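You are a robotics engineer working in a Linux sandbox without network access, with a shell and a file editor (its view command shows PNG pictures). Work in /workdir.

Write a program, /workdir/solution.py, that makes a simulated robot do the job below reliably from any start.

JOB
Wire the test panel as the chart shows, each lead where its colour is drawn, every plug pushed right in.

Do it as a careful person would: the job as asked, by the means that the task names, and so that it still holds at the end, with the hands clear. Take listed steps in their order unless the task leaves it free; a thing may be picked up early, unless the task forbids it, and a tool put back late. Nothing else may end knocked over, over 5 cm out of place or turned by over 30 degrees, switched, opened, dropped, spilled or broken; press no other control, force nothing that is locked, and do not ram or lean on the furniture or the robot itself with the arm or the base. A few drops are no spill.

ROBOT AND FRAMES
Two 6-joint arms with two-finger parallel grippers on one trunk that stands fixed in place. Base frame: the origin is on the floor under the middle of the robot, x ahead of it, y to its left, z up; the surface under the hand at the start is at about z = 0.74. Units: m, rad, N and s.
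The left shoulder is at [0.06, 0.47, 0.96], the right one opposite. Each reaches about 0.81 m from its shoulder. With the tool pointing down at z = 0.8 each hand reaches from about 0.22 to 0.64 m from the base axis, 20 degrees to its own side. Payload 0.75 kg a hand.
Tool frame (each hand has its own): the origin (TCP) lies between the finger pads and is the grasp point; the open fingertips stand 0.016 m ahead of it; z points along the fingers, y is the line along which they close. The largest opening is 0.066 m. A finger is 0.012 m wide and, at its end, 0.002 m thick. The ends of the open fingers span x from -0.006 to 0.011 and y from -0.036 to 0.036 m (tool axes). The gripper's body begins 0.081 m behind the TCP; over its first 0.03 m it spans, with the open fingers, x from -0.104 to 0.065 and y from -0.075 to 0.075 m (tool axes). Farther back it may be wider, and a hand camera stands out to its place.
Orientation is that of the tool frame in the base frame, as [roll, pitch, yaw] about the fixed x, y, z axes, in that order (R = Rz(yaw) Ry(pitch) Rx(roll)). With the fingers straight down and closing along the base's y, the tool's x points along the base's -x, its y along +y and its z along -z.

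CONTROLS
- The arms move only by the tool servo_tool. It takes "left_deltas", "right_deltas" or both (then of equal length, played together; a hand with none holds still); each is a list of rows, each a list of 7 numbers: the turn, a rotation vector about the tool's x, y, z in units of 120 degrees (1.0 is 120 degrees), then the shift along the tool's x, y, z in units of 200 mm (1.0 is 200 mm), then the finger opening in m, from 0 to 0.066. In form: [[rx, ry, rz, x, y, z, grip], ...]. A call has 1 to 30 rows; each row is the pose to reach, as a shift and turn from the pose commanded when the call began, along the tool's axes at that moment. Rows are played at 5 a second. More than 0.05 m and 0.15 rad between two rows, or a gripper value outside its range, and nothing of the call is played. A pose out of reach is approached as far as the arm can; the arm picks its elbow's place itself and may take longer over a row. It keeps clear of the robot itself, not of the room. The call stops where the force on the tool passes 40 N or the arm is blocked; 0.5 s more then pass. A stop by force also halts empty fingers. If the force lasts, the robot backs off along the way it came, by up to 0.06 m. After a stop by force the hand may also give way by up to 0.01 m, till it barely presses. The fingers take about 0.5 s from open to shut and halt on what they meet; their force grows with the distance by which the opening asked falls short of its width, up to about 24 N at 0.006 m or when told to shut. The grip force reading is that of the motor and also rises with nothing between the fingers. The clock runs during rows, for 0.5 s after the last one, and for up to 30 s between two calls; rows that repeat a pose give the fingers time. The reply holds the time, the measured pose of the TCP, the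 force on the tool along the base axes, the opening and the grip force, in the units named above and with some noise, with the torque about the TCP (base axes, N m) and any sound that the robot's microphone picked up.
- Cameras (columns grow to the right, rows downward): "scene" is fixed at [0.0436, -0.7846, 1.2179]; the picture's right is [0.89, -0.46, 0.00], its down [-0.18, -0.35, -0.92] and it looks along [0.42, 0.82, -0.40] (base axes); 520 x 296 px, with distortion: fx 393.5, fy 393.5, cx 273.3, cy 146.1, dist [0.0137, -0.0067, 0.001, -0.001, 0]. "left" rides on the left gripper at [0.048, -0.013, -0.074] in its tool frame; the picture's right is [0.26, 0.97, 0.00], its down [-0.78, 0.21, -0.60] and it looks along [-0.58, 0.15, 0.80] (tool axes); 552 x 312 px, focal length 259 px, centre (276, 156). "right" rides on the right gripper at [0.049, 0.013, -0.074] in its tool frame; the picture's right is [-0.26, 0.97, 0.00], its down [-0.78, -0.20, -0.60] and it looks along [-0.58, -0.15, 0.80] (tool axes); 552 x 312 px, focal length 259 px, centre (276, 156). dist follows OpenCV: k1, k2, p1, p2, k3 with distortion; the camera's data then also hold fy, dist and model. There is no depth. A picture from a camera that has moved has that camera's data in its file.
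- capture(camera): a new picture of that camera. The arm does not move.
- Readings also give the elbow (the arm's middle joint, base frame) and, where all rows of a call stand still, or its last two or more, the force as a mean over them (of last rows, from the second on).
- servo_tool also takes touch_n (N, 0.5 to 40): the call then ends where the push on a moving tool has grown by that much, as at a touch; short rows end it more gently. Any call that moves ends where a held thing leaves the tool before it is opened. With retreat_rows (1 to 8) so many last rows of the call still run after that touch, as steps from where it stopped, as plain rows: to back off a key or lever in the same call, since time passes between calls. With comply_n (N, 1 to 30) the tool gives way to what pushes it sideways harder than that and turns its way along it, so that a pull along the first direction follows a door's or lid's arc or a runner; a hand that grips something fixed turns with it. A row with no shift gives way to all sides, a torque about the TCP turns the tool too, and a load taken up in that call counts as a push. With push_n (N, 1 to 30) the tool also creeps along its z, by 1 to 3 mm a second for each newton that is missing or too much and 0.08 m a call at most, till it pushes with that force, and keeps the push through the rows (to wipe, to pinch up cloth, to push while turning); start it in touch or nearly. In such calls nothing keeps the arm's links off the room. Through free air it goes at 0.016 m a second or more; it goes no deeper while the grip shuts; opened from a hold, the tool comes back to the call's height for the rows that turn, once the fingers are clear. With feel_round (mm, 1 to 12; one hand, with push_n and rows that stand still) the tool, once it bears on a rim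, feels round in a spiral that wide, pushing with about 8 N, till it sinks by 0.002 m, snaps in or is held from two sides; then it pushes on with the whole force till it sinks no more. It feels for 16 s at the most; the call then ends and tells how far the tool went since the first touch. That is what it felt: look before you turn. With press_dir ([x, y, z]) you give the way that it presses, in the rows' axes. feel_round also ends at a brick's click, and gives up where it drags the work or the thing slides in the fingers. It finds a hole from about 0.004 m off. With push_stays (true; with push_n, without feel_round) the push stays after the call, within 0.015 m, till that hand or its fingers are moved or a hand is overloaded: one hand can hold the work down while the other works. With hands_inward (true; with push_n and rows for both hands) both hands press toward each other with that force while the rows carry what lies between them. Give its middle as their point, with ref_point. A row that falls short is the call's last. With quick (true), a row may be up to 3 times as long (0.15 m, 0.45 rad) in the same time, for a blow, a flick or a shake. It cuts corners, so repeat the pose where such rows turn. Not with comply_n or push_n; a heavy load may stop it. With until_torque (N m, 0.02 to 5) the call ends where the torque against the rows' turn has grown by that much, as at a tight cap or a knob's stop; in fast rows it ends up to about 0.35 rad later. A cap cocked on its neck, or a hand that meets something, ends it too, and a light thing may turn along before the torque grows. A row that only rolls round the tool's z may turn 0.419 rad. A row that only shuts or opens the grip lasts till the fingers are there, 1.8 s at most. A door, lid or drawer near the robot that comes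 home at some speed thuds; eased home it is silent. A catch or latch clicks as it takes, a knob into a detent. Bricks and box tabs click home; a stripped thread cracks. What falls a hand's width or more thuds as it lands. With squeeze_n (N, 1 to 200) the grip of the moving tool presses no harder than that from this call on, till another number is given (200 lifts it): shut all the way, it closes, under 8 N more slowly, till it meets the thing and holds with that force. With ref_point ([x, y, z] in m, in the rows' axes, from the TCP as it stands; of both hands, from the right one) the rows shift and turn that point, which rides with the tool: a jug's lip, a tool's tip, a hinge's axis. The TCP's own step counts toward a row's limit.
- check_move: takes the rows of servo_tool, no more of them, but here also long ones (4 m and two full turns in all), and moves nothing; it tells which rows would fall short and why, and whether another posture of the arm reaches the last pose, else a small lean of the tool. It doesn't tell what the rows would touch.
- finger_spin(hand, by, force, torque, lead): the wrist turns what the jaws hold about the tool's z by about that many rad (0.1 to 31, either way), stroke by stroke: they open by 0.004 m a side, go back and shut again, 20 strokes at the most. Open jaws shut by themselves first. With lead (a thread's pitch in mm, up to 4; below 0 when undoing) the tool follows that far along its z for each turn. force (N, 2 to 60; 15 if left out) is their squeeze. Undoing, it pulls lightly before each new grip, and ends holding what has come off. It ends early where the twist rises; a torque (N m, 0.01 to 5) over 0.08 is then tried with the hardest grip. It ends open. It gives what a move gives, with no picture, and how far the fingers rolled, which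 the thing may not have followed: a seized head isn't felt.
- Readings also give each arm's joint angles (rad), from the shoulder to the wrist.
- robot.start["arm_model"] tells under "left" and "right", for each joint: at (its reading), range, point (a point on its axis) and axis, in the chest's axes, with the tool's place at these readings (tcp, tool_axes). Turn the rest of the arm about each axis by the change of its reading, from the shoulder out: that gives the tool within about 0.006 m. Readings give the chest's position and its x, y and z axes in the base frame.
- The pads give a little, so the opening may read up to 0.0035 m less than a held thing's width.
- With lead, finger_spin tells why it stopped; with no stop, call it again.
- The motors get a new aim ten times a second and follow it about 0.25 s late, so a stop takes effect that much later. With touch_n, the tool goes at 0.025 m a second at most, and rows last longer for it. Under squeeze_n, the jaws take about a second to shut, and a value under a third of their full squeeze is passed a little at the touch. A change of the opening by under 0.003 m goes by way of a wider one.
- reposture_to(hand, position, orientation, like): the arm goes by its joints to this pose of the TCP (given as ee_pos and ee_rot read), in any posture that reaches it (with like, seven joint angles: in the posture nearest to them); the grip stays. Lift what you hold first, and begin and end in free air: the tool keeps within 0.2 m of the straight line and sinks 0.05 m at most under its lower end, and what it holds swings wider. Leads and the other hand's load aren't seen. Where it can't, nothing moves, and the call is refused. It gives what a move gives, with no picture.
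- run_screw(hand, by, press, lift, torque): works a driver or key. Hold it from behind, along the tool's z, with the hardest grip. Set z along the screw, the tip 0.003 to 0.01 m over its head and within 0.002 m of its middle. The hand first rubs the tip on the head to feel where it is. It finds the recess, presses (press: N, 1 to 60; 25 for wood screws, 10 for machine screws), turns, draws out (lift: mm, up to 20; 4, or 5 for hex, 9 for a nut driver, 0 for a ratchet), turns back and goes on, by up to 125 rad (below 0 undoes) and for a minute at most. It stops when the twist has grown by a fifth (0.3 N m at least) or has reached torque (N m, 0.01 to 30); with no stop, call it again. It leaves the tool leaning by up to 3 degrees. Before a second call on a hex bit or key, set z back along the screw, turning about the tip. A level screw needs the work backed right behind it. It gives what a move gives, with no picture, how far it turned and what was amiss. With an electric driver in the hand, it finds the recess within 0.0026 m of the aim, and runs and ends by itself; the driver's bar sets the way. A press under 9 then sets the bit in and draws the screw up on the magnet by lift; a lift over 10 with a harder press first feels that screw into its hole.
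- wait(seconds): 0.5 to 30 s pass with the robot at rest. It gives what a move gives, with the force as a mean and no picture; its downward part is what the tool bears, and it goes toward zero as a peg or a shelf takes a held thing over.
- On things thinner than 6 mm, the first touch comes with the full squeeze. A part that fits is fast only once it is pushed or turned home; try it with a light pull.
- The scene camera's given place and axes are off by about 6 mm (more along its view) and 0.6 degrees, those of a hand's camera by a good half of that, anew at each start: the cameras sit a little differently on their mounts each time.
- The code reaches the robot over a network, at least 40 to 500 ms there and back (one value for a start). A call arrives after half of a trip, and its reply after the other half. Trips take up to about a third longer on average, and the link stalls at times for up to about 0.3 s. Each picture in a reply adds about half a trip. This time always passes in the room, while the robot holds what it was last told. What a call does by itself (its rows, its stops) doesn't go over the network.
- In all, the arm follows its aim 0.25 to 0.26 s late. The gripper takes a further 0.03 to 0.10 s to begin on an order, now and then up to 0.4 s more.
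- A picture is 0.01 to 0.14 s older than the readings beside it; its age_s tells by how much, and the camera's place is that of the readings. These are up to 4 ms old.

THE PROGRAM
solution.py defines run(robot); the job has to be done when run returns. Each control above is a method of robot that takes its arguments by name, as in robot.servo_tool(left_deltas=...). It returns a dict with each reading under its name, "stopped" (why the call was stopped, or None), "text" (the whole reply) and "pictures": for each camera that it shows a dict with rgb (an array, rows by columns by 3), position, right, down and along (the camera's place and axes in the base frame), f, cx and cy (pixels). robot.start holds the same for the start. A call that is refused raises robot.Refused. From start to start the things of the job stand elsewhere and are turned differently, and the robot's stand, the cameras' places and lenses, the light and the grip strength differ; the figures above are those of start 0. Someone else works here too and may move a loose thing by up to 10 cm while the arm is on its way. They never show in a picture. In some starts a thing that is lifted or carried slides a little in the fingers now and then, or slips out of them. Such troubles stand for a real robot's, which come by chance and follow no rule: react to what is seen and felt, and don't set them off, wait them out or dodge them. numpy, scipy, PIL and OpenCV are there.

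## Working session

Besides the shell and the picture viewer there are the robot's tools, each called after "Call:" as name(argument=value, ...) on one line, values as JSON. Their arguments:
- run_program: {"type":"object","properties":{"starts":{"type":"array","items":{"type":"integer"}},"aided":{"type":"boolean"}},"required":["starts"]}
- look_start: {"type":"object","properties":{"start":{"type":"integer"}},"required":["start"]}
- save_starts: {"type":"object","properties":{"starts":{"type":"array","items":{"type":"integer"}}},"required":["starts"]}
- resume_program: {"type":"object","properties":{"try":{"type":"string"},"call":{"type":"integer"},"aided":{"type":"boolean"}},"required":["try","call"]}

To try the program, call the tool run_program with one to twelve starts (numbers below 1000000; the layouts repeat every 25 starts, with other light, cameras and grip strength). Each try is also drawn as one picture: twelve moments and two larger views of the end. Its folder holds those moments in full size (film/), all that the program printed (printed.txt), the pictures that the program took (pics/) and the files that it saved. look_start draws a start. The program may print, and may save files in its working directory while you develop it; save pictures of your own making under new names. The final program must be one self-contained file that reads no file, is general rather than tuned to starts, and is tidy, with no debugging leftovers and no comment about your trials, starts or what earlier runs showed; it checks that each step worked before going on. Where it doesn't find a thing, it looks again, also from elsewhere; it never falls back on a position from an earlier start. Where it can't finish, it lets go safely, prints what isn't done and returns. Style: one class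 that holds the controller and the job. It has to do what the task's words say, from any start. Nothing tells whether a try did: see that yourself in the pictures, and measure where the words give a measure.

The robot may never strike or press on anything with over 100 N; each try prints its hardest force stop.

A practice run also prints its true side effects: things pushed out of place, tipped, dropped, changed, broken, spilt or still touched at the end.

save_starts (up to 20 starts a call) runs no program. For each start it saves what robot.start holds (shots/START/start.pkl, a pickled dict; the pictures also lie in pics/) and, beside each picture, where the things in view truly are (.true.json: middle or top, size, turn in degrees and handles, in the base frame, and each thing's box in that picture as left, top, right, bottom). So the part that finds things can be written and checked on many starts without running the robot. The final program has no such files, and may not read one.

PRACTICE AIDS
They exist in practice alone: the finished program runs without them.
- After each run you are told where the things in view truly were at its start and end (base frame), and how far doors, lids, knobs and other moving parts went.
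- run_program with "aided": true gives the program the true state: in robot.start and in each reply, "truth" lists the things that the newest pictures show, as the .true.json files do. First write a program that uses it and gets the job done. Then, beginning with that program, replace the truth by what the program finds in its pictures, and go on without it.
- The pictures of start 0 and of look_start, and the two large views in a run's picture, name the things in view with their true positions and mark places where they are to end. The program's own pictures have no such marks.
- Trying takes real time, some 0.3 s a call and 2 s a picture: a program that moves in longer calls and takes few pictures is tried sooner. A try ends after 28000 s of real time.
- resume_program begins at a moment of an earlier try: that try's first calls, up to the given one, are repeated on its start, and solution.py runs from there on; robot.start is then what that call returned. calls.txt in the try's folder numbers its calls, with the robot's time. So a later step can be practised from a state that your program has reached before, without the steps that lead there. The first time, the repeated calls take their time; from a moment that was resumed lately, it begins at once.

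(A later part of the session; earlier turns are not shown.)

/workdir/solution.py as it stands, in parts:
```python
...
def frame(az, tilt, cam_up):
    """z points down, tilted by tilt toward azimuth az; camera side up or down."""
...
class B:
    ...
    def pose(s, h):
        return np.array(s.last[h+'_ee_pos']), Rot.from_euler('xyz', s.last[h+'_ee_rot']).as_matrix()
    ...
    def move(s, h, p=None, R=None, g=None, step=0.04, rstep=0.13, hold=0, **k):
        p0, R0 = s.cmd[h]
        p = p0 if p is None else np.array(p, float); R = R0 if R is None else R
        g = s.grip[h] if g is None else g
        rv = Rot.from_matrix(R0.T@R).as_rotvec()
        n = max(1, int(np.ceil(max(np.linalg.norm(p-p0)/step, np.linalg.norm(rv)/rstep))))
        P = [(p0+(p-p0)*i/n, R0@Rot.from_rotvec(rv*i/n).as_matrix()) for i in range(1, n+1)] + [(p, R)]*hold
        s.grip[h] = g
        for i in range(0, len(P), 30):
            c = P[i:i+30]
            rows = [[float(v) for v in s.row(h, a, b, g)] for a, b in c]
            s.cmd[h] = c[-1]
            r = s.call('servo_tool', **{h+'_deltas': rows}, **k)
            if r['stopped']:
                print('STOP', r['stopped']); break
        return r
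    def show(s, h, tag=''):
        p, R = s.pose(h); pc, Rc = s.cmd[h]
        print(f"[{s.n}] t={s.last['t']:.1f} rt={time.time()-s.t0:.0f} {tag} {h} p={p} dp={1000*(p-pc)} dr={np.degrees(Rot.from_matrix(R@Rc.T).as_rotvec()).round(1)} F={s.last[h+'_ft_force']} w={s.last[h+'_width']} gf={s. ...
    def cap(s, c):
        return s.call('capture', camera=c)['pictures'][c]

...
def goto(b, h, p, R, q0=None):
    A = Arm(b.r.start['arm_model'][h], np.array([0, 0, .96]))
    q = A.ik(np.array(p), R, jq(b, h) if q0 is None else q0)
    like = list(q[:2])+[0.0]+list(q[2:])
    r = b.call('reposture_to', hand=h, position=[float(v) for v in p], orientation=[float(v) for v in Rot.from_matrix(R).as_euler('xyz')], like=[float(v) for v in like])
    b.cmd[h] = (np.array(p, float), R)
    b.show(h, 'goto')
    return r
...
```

```bash
cd /workdir; cat > wiring.py <<'E'
"""Wires the test panel as its chart shows, using the two hand cameras."""
from types import SimpleNamespace

import cv2
import numpy as np
from scipy.optimize import least_squares, linear_sum_assignment
from scipy.spatial.transform import Rotation

HANDS = ("left", "right")
UP = np.array([0.0, 0.0, 1.0])
JOINTS = [0, 1, 3, 4, 5, 6]
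OPEN = 0.066

# The panel, in its own frame: x away from its front, y to the left, z = 0 on its face.
SOCKETS = np.array([[0.056 * row, 0.038 * k, 0.0]
                    for row, ks in ((1, (3, 2, 0.5, -0.5, -2, -3)),
                                    (0, (3, 2, 1, 0, -1, -2, -3)),
                                    (-1, (3, 2, 0, -2, -3))) for k in ks])
RING = 0.0075
FACE = np.array([0.088, 0.142])
PANEL_HEIGHT = 0.043
TEXEL = 0.0005

# A plug, by the distance from the tip of its pin.
PIN, BARREL, PLUG = 0.016, 0.042, 0.052
PIN_RADIUS, RADIUS, CONE_RADII = 0.002, 0.006, (0.0042, 0.0025)

# The outline of an open finger's end in the tool frame.
FINGER = np.array([[0.016, 0.0504, -0.02], [0.0091, 0.0332, 0.016],
                   [-0.0008, 0.0329, 0.0155], [-0.0133, 0.0362, -0.02]])

# How far each joint's command leads its reading while it turns up or down.
LAG = np.array([[0.002, 0.007, 0.008, 0.004, 0.002, 0.005],
                [-0.002, -0.020, -0.008, -0.008, -0.007, -0.004]])
# Spread of the joint offsets, the wrist's flex and the camera's mount.
CALIBRATION = np.array([0.025, 0.008, 0.008, 0.06, 0.05, 0.05, 0.012, 0.015, 0.003]
                       + [0.004] * 3 + [0.005] * 3)


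def unit(v):
    return v / np.linalg.norm(v, axis=-1, keepdims=True)


def turn(vector):
    return cv2.Rodrigues(np.asarray(vector, float))[0]


def turn_of(matrix):
    return Rotation.from_matrix(matrix).as_rotvec()


def about_z(a):
    c, s = np.cos(a), np.sin(a)
    return np.array([[c, -s, 0], [s, c, 0], [0, 0, 1]])


def about_y(a):
    c, s = np.cos(a), np.sin(a)
    return np.array([[c, 0, s], [0, 1, 0], [-s, 0, c]])


def leaning(azimuth, tilt, camera_up=False):
    """Tool axes with the fingers tilted from straight down toward an azimuth (degrees)."""
    axes = about_z(np.radians(azimuth)) @ about_y(np.pi - np.radians(tilt))
    return axes @ about_z(np.pi) if camera_up else axes


def sample(image, uv):
    """Bilinear samples of an image at an array of pixel places."""
    flat = np.asarray(uv, np.float32).reshape(-1, 2)
    count = len(flat)
    flat = np.pad(flat, ((0, -count % 256), (0, 0))).reshape(-1, 256, 2)
    out = cv2.remap(image, flat, None, cv2.INTER_LINEAR, borderMode=cv2.BORDER_REPLICATE)
    return out.reshape((-1,) + image.shape[2:])[:count].reshape(uv.shape[:-1] + image.shape[2:])


class Trouble(Exception):
    """A step did not work out."""


class Wiring:
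    def __init__(self, robot):
        self.robot = robot
        self.reply = robot.start
        self.arms = {hand: self.describe_arm(hand) for hand in HANDS}
        self.panel = None
        self.texture = None
        self.marks = None
        self.seated = {}

    def note(self, *words, **things):
        """Hook for development."""

    # ------------------------------------------------------------------ arm model

    def describe_arm(self, hand):
        start = self.robot.start
        model = start["arm_model"][hand]
        points = np.array(model["point"])
        upper = points[3] - points[1]
        arm = SimpleNamespace(
            name=hand, side=-model["axis"][0][2], limits=np.array(model["range"])[JOINTS].T,
            shoulder=points[1] + np.round(start["chest position"], 3),
            upper=np.linalg.norm(upper), fore=np.linalg.norm(points[5] - points[3]),
            hand=np.linalg.norm(model["tcp"] - points[5]),
            bend=np.arctan2(np.cross(UP, upper) @ model["axis"][1], upper[2]) - model["at"][1],
            calibration=np.zeros(len(CALIBRATION)), spread=np.diag(CALIBRATION ** 2),
            drift=np.zeros(6), lag=LAG.copy(), grip=OPEN, fingers=None)
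        position, axes = self.reading(arm)
        picture = start["pictures"][hand]
        arm.mount = (axes.T @ (picture["position"] - position), axes.T @ self.camera_axes(picture))
        arm.q = np.array(model["at"])[JOINTS]
        arm.command = (position, axes)
        return arm

    def reading(self, arm):
        return (np.array(self.reply[arm.name + "_ee_pos"]),
                Rotation.from_euler("xyz", self.reply[arm.name + "_ee_rot"]).as_matrix())

    @staticmethod
    def camera_axes(picture):
        u, _, v = np.linalg.svd(np.array([picture[k] for k in ("right", "down", "along")]).T)
        return u @ v

    @staticmethod
    def links(arm, q):
        """Elbow, wrist and TCP, and the axes of the forearm, the wrist and the tool."""
        waist = about_z(-arm.side * q[0])
        fore = waist @ about_y(q[1] + q[2])
        wrist = fore @ about_z(-arm.side * q[3])
        tool = wrist @ about_y(q[4]) @ about_z(-arm.side * q[5])
        elbow = arm.shoulder + arm.upper * (waist @ about_y(q[1] + arm.bend))[:, 2]
        centre = elbow + arm.fore * fore[:, 2]
        return elbow, centre, centre + arm.hand * tool[:, 2], fore, wrist, tool

    def forward(self, arm, q):
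        links = self.links(arm, q)
        return links[2], links[5]

    @staticmethod
    def inverse(arm, position, axes):
        """The joint angles of both wrist postures for a pose; none if it is too far."""
        reach = position - arm.hand * axes[:, 2] - arm.shoulder
        cosine = (reach @ reach - arm.upper ** 2 - arm.fore ** 2) / (2 * arm.upper * arm.fore)
        if abs(cosine) > 1:
            return []
        fold = np.arccos(cosine)
        waist = np.arctan2(reach[1], reach[0])
        lift = (np.arctan2(np.hypot(reach[0], reach[1]), reach[2])
                - np.arctan2(arm.fore * np.sin(fold), arm.upper + arm.fore * cosine))
        w = (about_z(waist) @ about_y(lift + fold)).T @ axes
        return [np.array([-arm.side * waist, lift - arm.bend, fold + arm.bend,
                          -arm.side * np.arctan2(f * w[1, 2], f * w[0, 2]),
                          f * np.arccos(np.clip(w[2, 2], -1, 1)),
                          -arm.side * np.arctan2(f * w[2, 1], -f * w[2, 0])]) for f in (1, -1)]

    def joint_error(self, arm, q, calibration):
        """True minus read joint angles: offsets, and the wrist's flex under the hand's weight."""
        _, _, _, fore, wrist, tool = self.links(arm, q)
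        torque = np.cross(0.08 * tool[:, 2] - 0.01 * tool[:, 0], -8.3 * UP)
        load = np.array([-arm.side * fore[:, 2], wrist[:, 1], -arm.side * tool[:, 2]]) @ torque
        return calibration[:6] + np.r_[0, 0, 0, calibration[6:9] * load]

    def tool_at(self, arm, q, calibration=None):
        calibration = arm.calibration if calibration is None else calibration
        return self.forward(arm, q + self.joint_error(arm, q, calibration))

    @staticmethod
    def camera_mount(arm, calibration=None):
        calibration = arm.calibration if calibration is None else calibration
        return arm.mount[0] + calibration[9:12], turn(calibration[12:]) @ arm.mount[1]

    def camera_at(self, arm, q, calibration=None):
        position, axes = self.tool_at(arm, q, calibration)
        offset, mounting = self.camera_mount(arm, calibration)
        return position + axes @ offset, axes @ mounting

    def tool(self, arm):
        """Where the tool truly is, as far as the model and the last picture tell."""
        position, axes = self.tool_at(arm, arm.q)
        return position + arm.drift[:3], turn(arm.drift[3:]) @ axes

    def postures(self, arm, position, axes, margin=0.1):
        """Joint readings at which the tool truly has this pose."""
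        found = []
        for true in self.inverse(arm, position - arm.drift[:3], turn(-arm.drift[3:]) @ axes):
            q = true - self.joint_error(arm, true, arm.calibration)
            q = true - self.joint_error(arm, q, arm.calibration)
            if (q > arm.limits[0] + margin).all() and (q < arm.limits[1] - margin).all() \
                    and q[2] > 0.45:
                found.append(q)
        return found

    def posture(self, arm, position, axes, near=None, margin=0.03):
        near = arm.q if near is None else near
        found = self.postures(arm, position, axes, margin)
        if not found:
            raise Trouble(f"the {arm.name} arm cannot reach {np.round(position, 3)}")
        return min(found, key=lambda q: np.abs(q - near).sum())

    # --------------------------------------------------------------------- motion

    def call(self, name, **arguments):
        reply = getattr(self.robot, name)(**arguments)
        if name != "capture":
            self.reply = reply
            for arm in self.arms.values():
                coarse = np.array(reply[arm.name + "_joint angles"])[JOINTS]
                arm.q = self.joints_of(arm, *self.reading(arm), coarse)
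        return reply

    def joints_of(self, arm, position, axes, near):
        found = [q for q in self.inverse(arm, position, axes) if np.abs(q - near).max() < 0.1]
        return found[0] if found else near

    def play(self, arm, poses, **options):
        """Commands a list of poses in one call; tells whether the call ran to its end."""
        position, axes = arm.command
        rows = [[float(v) for v in np.r_[turn_of(axes.T @ r) / np.radians(120),
                                         axes.T @ (p - position) / 0.2, arm.grip]]
                for p, r in poses]
        reply = self.call("servo_tool", **{arm.name + "_deltas": rows}, **options)
        arm.command = poses[-1]
        short = any("out of reach" in key for key in reply)
        if reply["stopped"] or short or "push_n" in options:
            arm.command = self.reading(arm)
        return not (reply["stopped"] or short)

    def follow(self, arm, path, speed=0.2, hold=0, **options):
        """Moves through joint readings, leading each joint by its friction."""
        sense = np.zeros(6)
        now = self.joints_of(arm, *arm.command, arm.q)
        lead, before, poses = now - arm.q, arm.q, []
        for q in path:
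            step = q - before
            sense = np.where(np.abs(step) > 4e-4, np.sign(step), sense)
            lead = np.where(sense > 0, arm.lag[0], np.where(sense < 0, arm.lag[1], lead))
            before, last = q, poses[-1] if poses else arm.command
            for count in range(1, 200):
                part = [self.forward(arm, now + (q + lead - now) * (i + 1) / count)
                        for i in range(count)]
                if all(np.linalg.norm(a[0] - b[0]) < min(0.045, speed / 5 + 0.012)
                       and np.trace(a[1].T @ b[1]) > 1 + 2 * np.cos(0.14)
                       for a, b in zip([last] + part, part)):
                    break
            poses += part
            now = q + lead
        poses += [poses[-1]] * hold
        start = arm.q
        for first in range(0, len(poses), 24):
            if not self.play(arm, poses[first:first + 24], **options):
                return False
        if not options and len(poses) < 8:
            for row, moved in enumerate((arm.q - start > 0.002, arm.q - start < -0.002)):
                seen = np.clip(now - arm.q, LAG[row] - 0.012, LAG[row] + 0.012)
                moved &= sense == 1 - 2 * row
                arm.lag[row, moved] += 0.6 * (seen - arm.lag[row])[moved]
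        return True

    def line(self, arm, position, axes=None, speed=0.12, **options):
        """Moves the tool along a straight line."""
        here, now = self.tool(arm)
        twist = turn_of(now.T @ (now if axes is None else axes))
        count = int(max(np.linalg.norm(position - here) * 5 / speed,
                        np.linalg.norm(twist) / 0.1)) + 1
        path = [arm.q]
        for share in np.arange(1, count + 1) / count:
            path.append(self.posture(arm, here + share * (position - here),
                                     now @ turn(share * twist), path[-1]))
        return self.follow(arm, path[1:], speed, **options)

    def swing(self, arm, q):
        """Moves by the joints, easing out at the end."""
        arm.drift = np.zeros(6)
        ease = min(0.5, 0.04 / max(np.abs(q - arm.q).max(), 1e-6))
        return self.follow(arm, [q + (arm.q - q) * ease, q])

    def set_grip(self, arm, opening, **options):
        arm.grip = opening
        self.play(arm, [arm.command], **options)
        return self.reply[arm.name + "_width"]

    # -------------------------------------------------------------------- cameras

    def look(self, arm):
        """Takes a picture, placed as well as the arm's model and the panel in it allow."""
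        picture = self.call("capture", camera=arm.name)["pictures"][arm.name]
        axes = self.camera_axes(picture) @ arm.mount[1].T
        arm.q = self.joints_of(arm, picture["position"] - axes @ arm.mount[0], axes, arm.q)
        rgb = np.ascontiguousarray(picture["rgb"], dtype=np.float32)
        view = SimpleNamespace(arm=arm, q=arm.q, rgb=rgb, grey=rgb.mean(axis=2), f=picture["f"],
                               centre=np.array([picture["cx"], picture["cy"]]) - 0.5, fixed=False,
                               opening=self.reply[arm.name + "_width"])
        view.position, view.axes = self.camera_at(arm, arm.q)
        if self.texture is not None and not self.fix_on_panel(view):
            position, axes = self.tool(arm)
            offset, mounting = self.camera_mount(arm)
            view.position, view.axes = position + axes @ offset, axes @ mounting
        return view

    @staticmethod
    def project(view, points, shift=None):
        position, axes = view.position, view.axes
        if shift is not None:
            position, axes = position + shift[:3], turn(shift[3:]) @ axes
        local = (points - position) @ axes
        return local[..., :2] / np.maximum(local[..., 2:], 1e-3) * view.f + view.centre

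    @staticmethod
    def rays(view, uv):
        flat = (np.asarray(uv, float) - view.centre) / view.f
        return np.concatenate([flat, np.ones_like(flat[..., :1])], axis=-1) @ view.axes.T

    def on_level(self, view, uv, height):
        """Where the rays of pixels meet a level plane, and their depths there."""
        rays = self.rays(view, uv)
        depth = (height - view.position[2]) / np.minimum(rays[..., 2], -1e-3)
        return view.position + rays * depth[..., None], depth

    @staticmethod
    def inside(view, uv, margin=0):
        return ((uv >= margin) & (uv <= np.array(view.grey.shape[::-1]) - 1 - margin)).all(axis=-1)

    def hand_view(self, view):
        """The same picture with its camera placed in the tool frame."""
        local = SimpleNamespace(**vars(view))
        local.position, local.axes = self.camera_mount(view.arm)
        return local

    def finger_mask(self, view):
        """The pixels that the fingers may cover."""
        mask = np.zeros(view.grey.shape, np.uint8)
        local = self.hand_view(view)
        body = np.array([[0.011, 0.0, 0.018], [-0.003, 0.0, 0.018], [0.018, 0.019, -0.02],
                         [-0.016, 0.0, -0.02], [0.018, 0.0, -0.02], [-0.022, 0.0, -0.05]])
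        base = np.array([[x, y, z] for x in (-0.02, 0.021) for y, z in
                         ((0.0, -0.03), (0.024, -0.028), (0.04, -0.04), (0.04, -0.06), (0.0, -0.06))])
        for side in (-1, 1):
            for part in (body, base):
                uv = self.project(local, (part + [0, view.opening / 2, 0]) * [1, side, 1])
                cv2.fillConvexPoly(mask, cv2.convexHull(np.round(uv).astype(np.int32)), 1)
        return mask > 0

    # ---------------------------------------------------------------------- panel

    def on_panel(self, points, panel=None):
        panel = self.panel if panel is None else panel
        return points @ about_z(panel[3]).T + panel[:3]

    def find_rings(self, view):
        """Centres and long diameters of dark ellipses on a light ground."""
        grey = cv2.resize(view.grey, None, fx=2, fy=2, interpolation=cv2.INTER_CUBIC)
        shade = grey / (cv2.morphologyEx(grey, cv2.MORPH_CLOSE, np.ones((75, 75), np.uint8)) + 5)
        rings = []
        for level in (0.6, 0.45, 0.75):
            outlines, tree = cv2.findContours((shade < level).astype(np.uint8),
                                              cv2.RETR_CCOMP, cv2.CHAIN_APPROX_NONE)
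            for outline, links in zip(outlines, tree[0] if outlines else []):
                if links[3] >= 0 or len(outline) < 24:
                    continue
                (u, v), (short, long), _ = cv2.fitEllipse(outline)
                ring = np.array([u / 2 - 0.25, v / 2 - 0.25, long / 2])
                if 6 < short and long < min(100, 3.5 * short) \
                        and abs(cv2.contourArea(outline) / (np.pi * short * long / 4) - 1) < 0.035 \
                        and all(np.linalg.norm(ring[:2] - other[:2]) > 3 for other in rings):
                    rings.append(ring)
        return np.array(rings).reshape(-1, 3)

    def match_rings(self, view):
        """Tells which sockets a picture shows: their numbers and their pixels."""
        rings = self.find_rings(view)
        rays = self.rays(view, rings[:, :2])
        level = view.position[2] + rays[:, 2] * 2 * RING * view.f / rings[:, 2]
        rings = rings[(rays[:, 2] < -0.2) & (np.abs(level - 0.8) < 0.09)]
        if len(rings) < 6:
            return None
        seen = self.on_level(view, rings[:, :2], 0.8)[0] @ [1, 1j, 0]
        layout = SOCKETS @ [1, 1j, 0]
        pairs = np.array([(a, b) for a in range(len(layout)) for b in range(len(layout))
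                          if 0 < abs(layout[a] - layout[b]) < 0.08])
        guesses = {}
        for i, j in zip(*np.triu_indices(len(seen), 1)):
            factor = (seen[j] - seen[i]) / (layout[pairs[:, 1]] - layout[pairs[:, 0]])
            likely = (np.abs(np.abs(factor) - 1) < 0.3) & (np.abs(np.angle(factor)) < 0.9)
            for k, a in zip(factor[likely], pairs[likely, 0]):
                gaps = np.abs((seen[i] + k * (layout - layout[a]))[:, None] - seen)
                hits = np.where(gaps.min(axis=1) < 0.011)[0]
                if len(hits) >= 6:
                    guesses[tuple(hits), tuple(gaps.argmin(axis=1)[hits])] = len(hits)
        fits = []
        for numbers, which in sorted(guesses, key=guesses.get)[-40:]:
            mapping = cv2.findHomography(SOCKETS[list(numbers), :2], rings[list(which), :2])[0]
            if mapping is not None:
                uv = cv2.perspectiveTransform(SOCKETS[None, :, :2], mapping)[0]
                gaps = np.linalg.norm(uv[:, None] - rings[:, :2], axis=2)
                hits = np.where(gaps.min(axis=1) < 1.5)[0]
                fits.append((hits, rings[gaps.argmin(axis=1)[hits], :2]))
        fits.sort(key=lambda fit: -len(fit[0]))
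        if not fits or len(fits[0][0]) < 7:
            return None
        numbers, uv = fits[0]
        for others, places in fits[1:]:
            shared = np.linalg.norm(uv[:, None] - places, axis=2) < 0.1
            if len(others) == len(numbers) and (numbers[:, None] != others)[shared].any():
                return None
        return numbers, uv

    def finger_outline(self, views):
        """Pixels on the edges of the open fingers' ends, each with the edge that it lies on."""
        light = np.percentile([view.grey for view in views], 80, axis=0).astype(np.float32)
        light = cv2.GaussianBlur(np.minimum(light, 170), (0, 0), 0.7)
        local = self.hand_view(views[0])
        edges = [(FINGER[a] * [1, side, 1], FINGER[a + 1] * [1, side, 1], side)
                 for side in (-1, 1) for a in range(3)]
        shares = (np.linspace(0.45, 0.92, 8), np.linspace(0.25, 0.75, 5), np.linspace(0.08, 0.55, 8))
        points = np.array([a + s * (b - a) for k, (a, b, _) in enumerate(edges) for s in shares[k % 3]])
        along = np.array([self.project(local, b) - self.project(local, a)
                          for k, (a, b, _) in enumerate(edges) for _ in shares[k % 3]])
        normals = unit(along[:, ::-1] * [1, -1]) * -np.sign(points[:, 1:2])
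        grid = np.arange(-0.012, 0.0121, 0.001)
        shifts = np.array(np.meshgrid(grid, grid[6:-6], grid)).reshape(3, -1).T
        uv = self.project(local, points - shifts[:, None])
        contrast = (sample(light, uv + 2 * normals) - sample(light, uv - 2 * normals)).mean(axis=1)
        uv = uv[contrast.argmax()]
        steps = np.arange(-5, 5.01, 0.25)
        slope = np.gradient(sample(light, uv[:, None] + steps[:, None] * normals[:, None]), axis=1)
        weights = np.maximum(slope - 0.5 * slope.max(axis=1, keepdims=True), 0) + 1e-9
        places = uv + normals * (weights @ steps / weights.sum(axis=1))[:, None]
        return points, normals, places

    def calibrate(self, views):
        """Fits the panel's place and both arms' errors to the sockets and fingers seen."""
        outlines = {hand: self.finger_outline([v for v in views if v.arm.name == hand])
                    for hand in HANDS}
        size = len(CALIBRATION)

        def residuals(x):
            out = []
            for k, hand in enumerate(HANDS):
                arm, calibration = self.arms[hand], x[4 + k * size:4 + (k + 1) * size]
                for view in views:
                    if view.arm is arm and view.rings:
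                        view.position, view.axes = self.camera_at(arm, view.q, calibration)
                        uv = self.project(view, self.on_panel(SOCKETS[view.rings[0]], x[:4]))
                        out.append((uv - view.rings[1]).ravel() * 3 / np.sqrt(len(uv)))
                points, normals, places = outlines[hand]
                local = self.hand_view(next(v for v in views if v.arm is arm))
                local.position, local.axes = self.camera_mount(arm, calibration)
                out.append(((self.project(local, points) - places) * normals).sum(axis=1) * 0.7)
                out.append(calibration / CALIBRATION)
            return np.concatenate(out)

        fit = least_squares(residuals, np.r_[self.panel, np.zeros(2 * size)], loss="soft_l1",
                            x_scale=np.r_[[0.01] * 4, CALIBRATION, CALIBRATION], max_nfev=30)
        self.panel = fit.x[:4]
        for k, hand in enumerate(HANDS):
            part = slice(4 + k * size, 4 + (k + 1) * size)
            self.arms[hand].calibration = fit.x[part].copy()
            self.arms[hand].spread = 4 * np.linalg.inv(fit.jac[:, part].T @ fit.jac[:, part])
        self.note("calibrated", self.panel, np.sqrt(np.mean(fit.fun ** 2)), np.abs(fit.fun).max())
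        for view in views:
            view.position, view.axes = self.camera_at(view.arm, view.q)
            if view.rings:
                self.place_view(view, self.on_panel(SOCKETS[view.rings[0]]), view.rings[1],
                                np.diag([0.002] * 3 + [0.01] * 3) ** 2)

    def place_view(self, view, points, uv, spread):
        """Shifts a picture's camera so that known points fall on their pixels."""
        shift, prior = np.zeros(6), np.linalg.inv(spread)
        for softness in (4.0, 2.0, 1.0, 0.5, 0.4, 0.4):
            base = self.project(view, points, shift)
            jacobian = np.stack([(self.project(view, points, shift + d) - base).ravel() / 1e-5
                                 for d in np.eye(6) * 1e-5], axis=1)
            gaps = np.linalg.norm(uv - base, axis=1)
            weights = np.repeat(1 / (1 + (gaps / softness) ** 2) ** 2, 2) / (0.6 * softness) ** 2
            information = jacobian.T * weights @ jacobian + prior
            shift += np.linalg.solve(information,
                                     jacobian.T * weights @ (uv - base).ravel() - prior @ shift)
        view.position, view.axes = view.position + shift[:3], turn(shift[3:]) @ view.axes
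        return shift, np.linalg.inv(information), gaps < 0.9

    def face_points(self):
        x, y = np.meshgrid(*(np.arange(-half, half, TEXEL) for half in FACE), indexing="ij")
        return np.stack([x, y, np.zeros_like(x)], axis=-1)

    def learn_texture(self, views):
        """Joins the pictures to a flat map of the panel's print, and picks marks on it."""
        points = self.on_panel(self.face_points())
        layers, weights = [], []
        for view in views:
            uv = self.project(view, points)
            flat = sample(view.grey, uv)
            free = cv2.erode((self.inside(view, uv) & (sample(
                self.finger_mask(view).astype(np.float32), uv) == 0)).astype(np.uint8), np.ones((9, 9)))
            paper = cv2.GaussianBlur(cv2.morphologyEx(flat, cv2.MORPH_CLOSE, np.ones((41, 41))), (0, 0), 6)
            layers.append(flat / (paper + 1))
            sight = view.position - points
            weights.append(free * (sight[..., 2] / np.linalg.norm(sight, axis=2) ** 3) ** 2)
        layers, weights = np.array(layers), np.array(weights)
        order = layers.argsort(axis=0)
        share = np.take_along_axis(weights, order, 0).cumsum(axis=0)
        median = np.take_along_axis(np.take_along_axis(layers, order, 0),
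                                    (share >= share[-1] / 2).argmax(axis=0)[None], 0)
        weights = weights * np.exp(-((layers - median) / 0.25) ** 2)
        total = weights.sum(axis=0)
        self.texture = np.where(total > 0, (layers * weights).sum(axis=0) / (total + 1e-12),
                                1).astype(np.float32)
        usable = cv2.erode((total > 0).astype(np.uint8), np.ones((37, 37)), borderValue=0)
        for socket in SOCKETS:
            cv2.circle(usable, tuple(int(v) for v in ((socket[:2] + FACE) / TEXEL)[::-1]), 24, 0, -1)
        corners = cv2.goodFeaturesToTrack(cv2.GaussianBlur(self.texture, (0, 0), 1.5), 70, 0.04, 20,
                                          mask=usable, blockSize=17)[:, 0, ::-1]
        self.marks = np.vstack([SOCKETS, np.c_[corners * TEXEL - FACE, np.zeros(len(corners))]])

    def match_marks(self, view, reach):
        """Finds the panel's marks within some pixels of where they are expected."""
        height, width = view.grey.shape
        corners = np.array([[0, 0], [0.05, 0], [0.05, 0.05], [0, 0.05]])
        centre = np.clip(((self.on_level(view, [width / 2, height / 8], self.panel[2])[0]
                           - self.panel[:3]) @ about_z(self.panel[3]))[:2], -FACE, FACE)
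        local = (self.on_panel(np.c_[corners + centre, np.zeros(4)]) - view.position) @ view.axes
        plane = np.c_[(local[1] - local[0]) / 0.05, (local[3] - local[0]) / 0.05, local[0]]
        plane = plane @ [[0, TEXEL, -FACE[0] - centre[0]], [TEXEL, 0, -FACE[1] - centre[1]], [0, 0, 1]]
        lens = np.array([[3 * view.f, 0, 3 * view.centre[0] + 1], [0, 3 * view.f, 3 * view.centre[1] + 1],
                         [0, 0, 1]])
        drawn = cv2.warpPerspective(self.texture, lens @ plane, (3 * width, 3 * height), borderValue=1)
        drawn = cv2.GaussianBlur(cv2.resize(drawn, (width, height), interpolation=cv2.INTER_AREA), (0, 0), 0.8)
        grey = cv2.GaussianBlur(view.grey, (0, 0), 0.6)
        covered = self.finger_mask(view)
        points, places = [], []
        for number, point in enumerate(self.on_panel(self.marks)):
            sight = view.position - point
            depth = -sight @ view.axes[:, 2]
            if number in self.seated or depth < 0.04 or sight[2] < 0.2 * np.linalg.norm(sight):
                continue
            uv = self.project(view, point)
            box = self.project(view, point + 0.009 * np.array([[1, 0, 0], [0, 1, 0], [0.7, 0.7, 0], [0.7, -0.7, 0]]))
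            a, b = np.clip(np.abs(box - uv).max(axis=0), 5, 26).astype(int)
            u, v = np.round(uv).astype(int)
            if not (a < u < width - a - 1 and b < v < height - b - 1) \
                    or covered[v - b:v + b + 1, u - a:u + a + 1].mean() > 0.1:
                continue
            left, top = max(u - a - reach, 0), max(v - b - reach, 0)
            score = cv2.matchTemplate(grey[top:v + b + reach + 1, left:u + a + reach + 1],
                                      drawn[v - b:v + b + 1, u - a:u + a + 1], cv2.TM_CCOEFF_NORMED)
            _, best, _, (i, j) = cv2.minMaxLoc(score)
            if best > 0.72 and 0 < i < score.shape[1] - 1 and 0 < j < score.shape[0] - 1:
                patch = score[j - 1:j + 2, i - 1:i + 2]
                slope = np.array([patch[1, 2] - patch[1, 0], patch[2, 1] - patch[0, 1]]) / 2
                cross = (patch[2, 2] + patch[0, 0] - patch[0, 2] - patch[2, 0]) / 4
                bend = np.array([[patch[1, 2] + patch[1, 0] - 2 * best, cross],
                                 [cross, patch[2, 1] + patch[0, 1] - 2 * best]]) - 1e-4 * np.eye(2)
                fine = np.clip(-np.linalg.solve(bend, slope), -1, 1)
                points.append(point)
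                places.append(uv + [left + i + a - u, top + j + b - v] + fine)
        return np.array(points).reshape(-1, 3), np.array(places).reshape(-1, 2)

    def fix_on_panel(self, view):
        """Places a picture by the panel's print, and lets the arm's model learn from it."""
        arm = view.arm
        guess = (view.position, view.axes)
        columns = []
        for change in np.diag(CALIBRATION * 1e-3):
            position, axes = self.camera_at(arm, view.q, arm.calibration + change)
            columns.append(np.r_[position - guess[0], turn_of(axes @ guess[1].T)] / change.max())
        jacobian = np.array(columns).T
        spread = jacobian @ arm.spread @ jacobian.T + np.diag([0.0015] * 3 + [0.007] * 3) ** 2
        points, uv = self.match_marks(view, 14)
        if len(points) < 4:
            return False
        gaps = uv - self.project(view, points)
        votes = np.linalg.norm(gaps[:, None] - gaps, axis=2) < 4
        agreed = votes[votes.sum(axis=1).argmax()]
        if agreed.sum() < 4:
            return False
        ray = unit(self.rays(view, uv[agreed])).mean(axis=0)
        view.axes = turn(np.cross(ray, unit(points[agreed] - view.position).mean(axis=0))) @ view.axes
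        self.place_view(view, points, uv, 4 * spread)
        points, uv = self.match_marks(view, 4)
        if len(points) >= 4:
            self.place_view(view, points, uv, 4 * spread)
            start = np.r_[view.position - guess[0], turn_of(view.axes @ guess[1].T)]
            good = np.linalg.norm(self.project(view, points) - uv, axis=1) < 1.2
        if len(points) < 4 or good.sum() < max(4, 0.5 * len(good)):
            view.position, view.axes = guess
            return False
        view.position, view.axes = guess
        shift, remaining, good = self.place_view(view, points[good], uv[good], spread, start)
        gain = arm.spread @ jacobian.T @ np.linalg.inv(spread)
        arm.calibration = arm.calibration + 0.5 * gain @ shift
        arm.spread = arm.spread - 0.3 * gain @ (spread - remaining) @ gain.T
        offset, mounting = self.camera_mount(arm)
        axes = view.axes @ mounting.T
        model = self.tool_at(arm, view.q)
        arm.drift = np.r_[view.position - axes @ offset - model[0], turn_of(axes @ model[1].T)]
        view.fixed = True
        self.note("fix", arm.name, good.sum(), len(points), 1000 * shift[:3], np.degrees(shift[3:]),
                  np.sqrt(np.mean((self.project(view, points) - uv) ** 2)))
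        return True

    def park(self, arm):
        self.swing(arm, self.posture(arm, np.array([0.3, 0.38 * arm.side, 1.0]), leaning(0, 0), np.array([0, 0, 0, 0, 1, 0])))

    def survey(self):
        """Finds the panel, calibrates both arms on it and maps its print."""
        views = []

        def glance(arm, position, axes):
            self.swing(arm, self.posture(arm, position, axes, np.array([0, 0, 0, 0, 1, 0])))
            view = self.look(arm)
            view.rings = self.match_rings(view)
            views.append(view)
            self.note("glance", arm.name, view.rings and view.rings[0])
            return view

        left, right = self.arms["left"], self.arms["right"]
        self.park(right)
        for x, y in ((0.36, 0.05), (0.40, 0.12), (0.32, -0.03), (0.30, 0.15), (0.26, 0.05)):
            view = glance(left, np.array([x, y, 0.98]), leaning(-45, 0))
            if view.rings:
                break
        else:
            raise Trouble("the panel was not found")
        numbers, uv = view.rings
        self.panel = least_squares(
            lambda x: (self.project(view, self.on_panel(SOCKETS[numbers], x)) - uv).ravel(),
            np.r_[self.on_level(view, uv, 0.8)[0].mean(axis=0), 0]).x
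        for arm in (left, right):
            for azimuth, tilt, up, offset in ((10, 15, False, (-0.12, 0.02, 0.14)),
                                              (45, 5, False, (-0.06, 0.07, 0.14)),
                                              (75, 15, False, (-0.02, 0.12, 0.13)),
                                              (100, 20, True, (-0.01, 0.0, 0.16)),
                                              (90, 45, True, (0.01, 0.07, 0.15))):
                glance(arm, self.panel[:3] + np.array(offset) * [1, arm.side, 1],
                       leaning(-arm.side * azimuth, tilt, up))
            self.park(arm)
        self.calibrate(views)
        self.learn_texture([view for view in views if view.rings])
        return views
E
python3 - <<'E'
import re
s=open('/workdir/wiring.py').read()
s=s.replace('''    def place_view(self, view, points, uv, spread):
        """Shifts a picture's camera so that known points fall on their pixels."""
        shift, prior = np.zeros(6), np.linalg.inv(spread)''','''    def place_view(self, view, points, uv, spread, start=None):
        """Shifts a picture's camera so that known points fall on their pixels."""
        shift, prior = np.zeros(6) if start is None else start, np.linalg.inv(spread)''')
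open('/workdir/wiring.py','w').write(s)
E
cat > dev/harness.py <<'E'

# ---- development harness
import pickle, time, base64, zlib, traceback, copy
np.set_printoptions(precision=4, suppress=True, linewidth=220)
def _fmt(w):
    if isinstance(w, (float, np.floating)): return '%.4g' % w
    if isinstance(w, np.ndarray) and w.dtype.kind == 'f': return '[' + ' '.join('%.4g' % round(v, 4 if np.abs(w).max() < 1.5 else 1) for v in w.ravel()) + ']'
    return str(w)
class Dev(Wiring):
    def __init__(s, robot):
        s.log = []; s.ncall = 0; s.t0 = time.time(); s.states = {}
        super().__init__(robot)
    def note(s, *w, **k):
        print('%4d %5.0f %5.0f' % (s.ncall, s.reply['t'], time.time()-s.t0), *[_fmt(x) for x in w])
    def call(s, name, **a):
        s.ncall += 1
        try:
            r = super().call(name, **a)
        except s.robot.Refused as e:
            s.log.append((name, a, e.args)); s.note('REFUSED', name, e); raise
        c = dict(r); c['pictures'] = {k: {**p, 'rgb': cv2.imencode('.png', np.ascontiguousarray(p['rgb'][..., ::-1]))[1].tobytes()} for k, p in r.get('pictures', {}).items()}
        s.log.append((name, a, c))
        x = [l for l in r['text'].split('\n')[1:] if not any(k in l for k in ('_ee_', '_ft_', '_torque', '_width', 'gripper_force', 'joint angles', 'elbow', 'chest', 'joints allow', 'mean force'))]
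        if x: s.note('REPLY', ' | '.join(x)[:260])
        return r
    def state(s):
        return {k: v for k, v in vars(s).items() if k not in ('robot', 'log', 'states', 't0', 'reply')}
    def mark(s, name=None):
        s.states[s.ncall] = zlib.compress(pickle.dumps(s.state())); s.note('MARK', name)
    def load(s, blob):
        vars(s).update(pickle.loads(zlib.decompress(base64.b64decode(blob))))
    def save(s):
        if not getattr(s.robot, 'offline', False):
            pickle.dump(dict(start=s.robot.start, log=s.log, states=s.states, first=s.ncall-len(s.log), blob=globals().get('BLOB')), open('log.pkl', 'wb'))
    def where(s, arm, tag=''):
        p, R = s.tool(arm); s.note(tag, arm.name, 'tool', p, 'z', R[:, 2], 'q', arm.q.round(2), 'F', s.reply[arm.name+'_ft_force'], 'w', s.reply[arm.name+'_width'])
    def snap(s, *cams):
        for c in cams: s.call('capture', camera=c)
def run(robot):
    d = Dev(robot)
    if globals().get('BLOB'): d.load(BLOB)
    try:
        experiment(d)
    finally:
        d.save()
E
cat > mk.py <<'E'
"""mk.py experiment [run call]: builds solution.py for development"""
import sys, pickle, base64
s=open('wiring.py').read()+open('dev/harness.py').read()+open(f'dev/{sys.argv[1]}.py').read()
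if len(sys.argv)>2:
    d=pickle.load(open(f'runs/{sys.argv[2]}/log.pkl','rb')); print(sorted(d['states']))
    s+='\nBLOB = %r\n'%base64.b64encode(d['states'][int(sys.argv[3])]).decode()
open('solution.py','w').write(s)
E
cat > off.py <<'E'
"""offline replay of a logged try with the present code"""
import pickle, sys, numpy as np, cv2, base64
class Done(Exception): pass
class Replay:
    offline=True
    class Refused(Exception): pass
    def __init__(s, run, at=None):
        s.d=pickle.load(open(f'/workdir/runs/{run}/log.pkl','rb')); s.start=s.d['start']; s.i=0 if at is None else at-s.d['first']
    def get(s,i):
        r=dict(s.d['log'][i][2]); r['pictures']={k:{**p,'rgb':cv2.imdecode(np.frombuffer(p['rgb'],np.uint8),1)[...,::-1]} for k,p in r['pictures'].items()}; return r
    def __getattr__(s,name):
        def f(**a):
            if s.i>=len(s.d['log']): raise Done('end')
            n,b,r=s.d['log'][s.i]
            if n!=name: raise Done(f'diverged at {s.i+s.d["first"]+1}: {name} vs {n}')
            s.i+=1
            if isinstance(r,tuple): raise s.Refused(*r)
            return s.get(s.i-1)
        return f
def load(run, at=None, exp=None):
    G={}; exec(compile(open('/workdir/wiring.py').read(),'wiring.py','exec'),G); exec(compile(open('/workdir/dev/harness.py').read(),'dev/harness.py','exec'),G)
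    if exp: exec(compile(open(f'/workdir/dev/{exp}.py').read(),f'dev/{exp}.py','exec'),G)
    r=Replay(run,at); d=G['Dev'](r)
    if at is not None and at in r.d['states']:
        d.load(base64.b64encode(r.d['states'][at]))
        j=r.i-1
        while j>=0 and (r.d['log'][j][0]=='capture' or isinstance(r.d['log'][j][2],tuple)): j-=1
        if j>=0: d.reply=r.get(j)
    elif r.d['blob']: d.load(r.d['blob'])
    return d,G
E
cat > dev/e5.py <<'E'
def experiment(d):
    d.survey(); d.mark('surveyed')
    for a in d.arms.values(): d.note(np.degrees(a.calibration[:6]), a.calibration[6:9]*1000, a.calibration[9:12]*1000, np.degrees(a.calibration[12:]))
    for arm in d.arms.values():
        for k, az, tilt in ((8, 10, 45), (9, 45, 30), (1 if arm.side > 0 else 4, 40, 30)):
            R = leaning(-arm.side*az, tilt); p = d.on_panel(SOCKETS[k])
            d.swing(arm, d.posture(arm, p+[0, 0, .09], R, np.array([0, 0, 0, 0, 1, 0]))); arm.grip = 0.012
            for z in (.07, .05, .05, .045):
                d.line(arm, p+[0, 0, z], R); v = d.look(arm)
                t, A = d.tool(arm); d.note('err', 1000*(t-p-[0, 0, z]), np.degrees(turn_of(A@R.T)), arm.q.round(2))
            d.line(arm, p+[0, 0, .1], R)
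        d.park(arm)
E
python3 mk.py e5
```

```text
(no output)
```

Call:
run_program(starts=[0,21])

```text
start 0: the program crashed; ended at 13 s after 9 calls; force stops 0; side effects: none; picture: runs/009_start0/film.png
truly, at the start (base frame, m): red test lead middle [0.37, -0.336, 0.754]; red test plug middle [0.35, -0.24, 0.757], turned -97.0 degrees; red test plug middle [0.39, -0.24, 0.757], turned -86.0 degrees; orange test lead middle [0.45, 0.276, 0.754]; orange test plug middle [0.43, 0.18, 0.757], turned -96.0 degrees; orange test plug middle [0.47, 0.18, 0.757], turned -84.0 degrees; yellow test lead middle [0.292, -0.066, 0.754]; yellow test plug middle [0.272, 0.03, 0.757], turned -72.0 degrees; yellow test plug middle [0.312, 0.03, 0.757], turned -106.0 degrees; black test lead middle [0.53, -0.336, 0.754]; black test plug middle [0.51, -0.24, 0.757], turned -106.0 degrees; black test plug middle [0.55, -0.24, 0.757], turned -57.0 degrees; pink test lead middle [0.29, 0.276, 0.754]; pink test plug middle [0.27, 0.18, 0.757], turned -116.0 degrees; pink test plug middle [0.31, 0.18, 0.757], turned -57.0 degrees; blue test lead middle [0.53, 0.276, 0.754]
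truly, at the end (base frame, m): red test lead middle [0.37, -0.336, 0.754]; red test plug middle [0.35, -0.24, 0.757], turned -97.0 degrees; red test plug middle [0.39, -0.24, 0.757], turned -86.0 degrees; orange test lead middle [0.45, 0.276, 0.754]; yellow test lead middle [0.292, -0.066, 0.754]; yellow test plug middle [0.272, 0.03, 0.757], turned -72.0 degrees; yellow test plug middle [0.312, 0.03, 0.757], turned -106.0 degrees; black test lead middle [0.53, -0.336, 0.754]; black test plug middle [0.51, -0.24, 0.757], turned -106.0 degrees; black test plug middle [0.55, -0.24, 0.757], turned -57.0 degrees; pink test lead middle [0.29, 0.276, 0.754]; pink test plug middle [0.27, 0.18, 0.757], turned -116.0 degrees; pink test plug middle [0.31, 0.18, 0.757], turned -57.0 degrees; blue test lead middle [0.53, 0.276, 0.754]; blue test plug middle [0.55, 0.18, 0.757], turned -58.0 degrees; green test lead middle [0.29, -0.336, 0.754]
   3     4     3 glance left [ 1  2  3  4  5  6  7  8  9 10 11 12 13 14 15]
   5     7     5 glance left [ 0  1  2  3  4  7  8  9 10 13 14 15 16 17]
   7    10     8 glance left [ 1  2  3  4  5  6  7  8  9 10 11 12 13 14 15]
   9    13    10 glance left [ 0  1  2  3  4  5  6  7  8  9 10 11 12 15]
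Traceback (most recent call last):
  File "solution.py", line 682, in run
    experiment(d)
    ~~~~~~~~~~^^^
  File "solution.py", line 686, in experiment
    d.survey(); d.mark('surveyed')
    ~~~~~~~~^^
  File "solution.py", line 634, in survey
    glance(arm, self.panel[:3] + np.array(offset) * [1, arm.side, 1],
    ~~~~~~^^^^^^^^^^^^^^^^^^^^^^^^^^^^^^^^^^^^^^^^^^^^^^^^^^^^^^^^^^^
  File "solution.py", line 609, in glance
    self.swing(arm, self.posture(arm, position, axes, np.array([0, 0, 0, 0, 1, 0])))
                    ~~~~~~~~~~~~^^^^^^^^^^^^^^^^^^^^^^^^^^^^^^^^^^^^^^^^^^^^^^^^^^^
  File "solution.py", line 198, in posture
    raise Trouble(f"the {arm.name} arm cannot reach {np.round(position, 3)}")
<run_path>.Trouble: the left arm cannot reach [ 0.427 -0.037  0.958]

start 21: the program crashed; ended at 27 s after 14 calls; force stops 0; side effects: none; picture: runs/009_start21/film.png
truly, at the start (base frame, m): red test lead middle [0.42, -0.236, 0.754]; red test plug middle [0.4, -0.14, 0.757], turned -97.0 degrees; red test plug middle [0.44, -0.14, 0.757], turned -86.0 degrees; orange test lead middle [0.5, 0.376, 0.754]; orange test plug middle [0.48, 0.28, 0.757], turned -96.0 degrees; orange test plug middle [0.52, 0.28, 0.757], turned -84.0 degrees; yellow test lead middle [0.342, 0.034, 0.754]; yellow test plug middle [0.322, 0.13, 0.757], turned -72.0 degrees; yellow test plug middle [0.362, 0.13, 0.757], turned -106.0 degrees; black test lead middle [0.58, -0.236, 0.754]; black test plug middle [0.56, -0.14, 0.757], turned -106.0 degrees; black test plug middle [0.6, -0.14, 0.757], turned -57.0 degrees; pink test lead middle [0.34, 0.376, 0.754]; pink test plug middle [0.32, 0.28, 0.757], turned -116.0 degrees; pink test plug middle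 [0.36, 0.28, 0.757], turned -57.0 degrees; blue test lead middle [0.58, 0.376, 0.754]
truly, at the end (base frame, m): red test lead middle [0.42, -0.236, 0.754]; red test plug middle [0.4, -0.14, 0.757], turned -97.0 degrees; red test plug middle [0.44, -0.14, 0.757], turned -86.0 degrees; orange test lead middle [0.5, 0.376, 0.754]; orange test plug middle [0.48, 0.28, 0.757], turned -96.0 degrees; orange test plug middle [0.52, 0.28, 0.757], turned -84.0 degrees; yellow test lead middle [0.342, 0.034, 0.754]; yellow test plug middle [0.322, 0.13, 0.757], turned -72.0 degrees; yellow test plug middle [0.362, 0.13, 0.757], turned -106.0 degrees; black test lead middle [0.58, -0.236, 0.754]; black test plug middle [0.56, -0.14, 0.757], turned -106.0 degrees; black test plug middle [0.6, -0.14, 0.757], turned -57.0 degrees; pink test lead middle [0.34, 0.376, 0.754]; pink test plug middle [0.32, 0.28, 0.757], turned -116.0 degrees; pink test plug middle [0.36, 0.28, 0.757], turned -57.0 degrees; blue test lead middle [0.58, 0.376, 0.754]
   3     5     4 glance left [ 0  1  4  5  6  7  8 10 11 12 13 14 15 16 17]
   5     8     6 glance left [ 0  1  2  3  4  6  7  8  9 10 13 14 15 16 17]
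   7    11     9 glance left [ 0  1  2  3  4  5  6  7  8  9 10 11 14 15]
   9    14    11 glance left [ 0  1  2  3  4  5  6  7  8  9 10 11 12 14]
  11    20    15 glance left [ 0  1  3  8 13 14 15 16]
  13    23    17 glance left [ 0  1  2  3  4  6  8  9 10 11 12 13 14 15 16 17]
Traceback (most recent call last):
  File "solution.py", line 682, in run
    experiment(d)
    ~~~~~~~~~~^^^
  File "solution.py", line 686, in experiment
    d.survey(); d.mark('surveyed')
    ~~~~~~~~^^
  File "solution.py", line 634, in survey
    glance(arm, self.panel[:3] + np.array(offset) * [1, arm.side, 1],
    ~~~~~~^^^^^^^^^^^^^^^^^^^^^^^^^^^^^^^^^^^^^^^^^^^^^^^^^^^^^^^^^^^
  File "solution.py", line 609, in glance
    self.swing(arm, self.posture(arm, position, axes, np.array([0, 0, 0, 0, 1, 0])))
                    ~~~~~~~~~~~~^^^^^^^^^^^^^^^^^^^^^^^^^^^^^^^^^^^^^^^^^^^^^^^^^^^
  File "solution.py", line 198, in posture
    raise Trouble(f"the {arm.name} arm cannot reach {np.round(position, 3)}")
<run_path>.Trouble: the right arm cannot reach [0.378 0.062 0.936]
```

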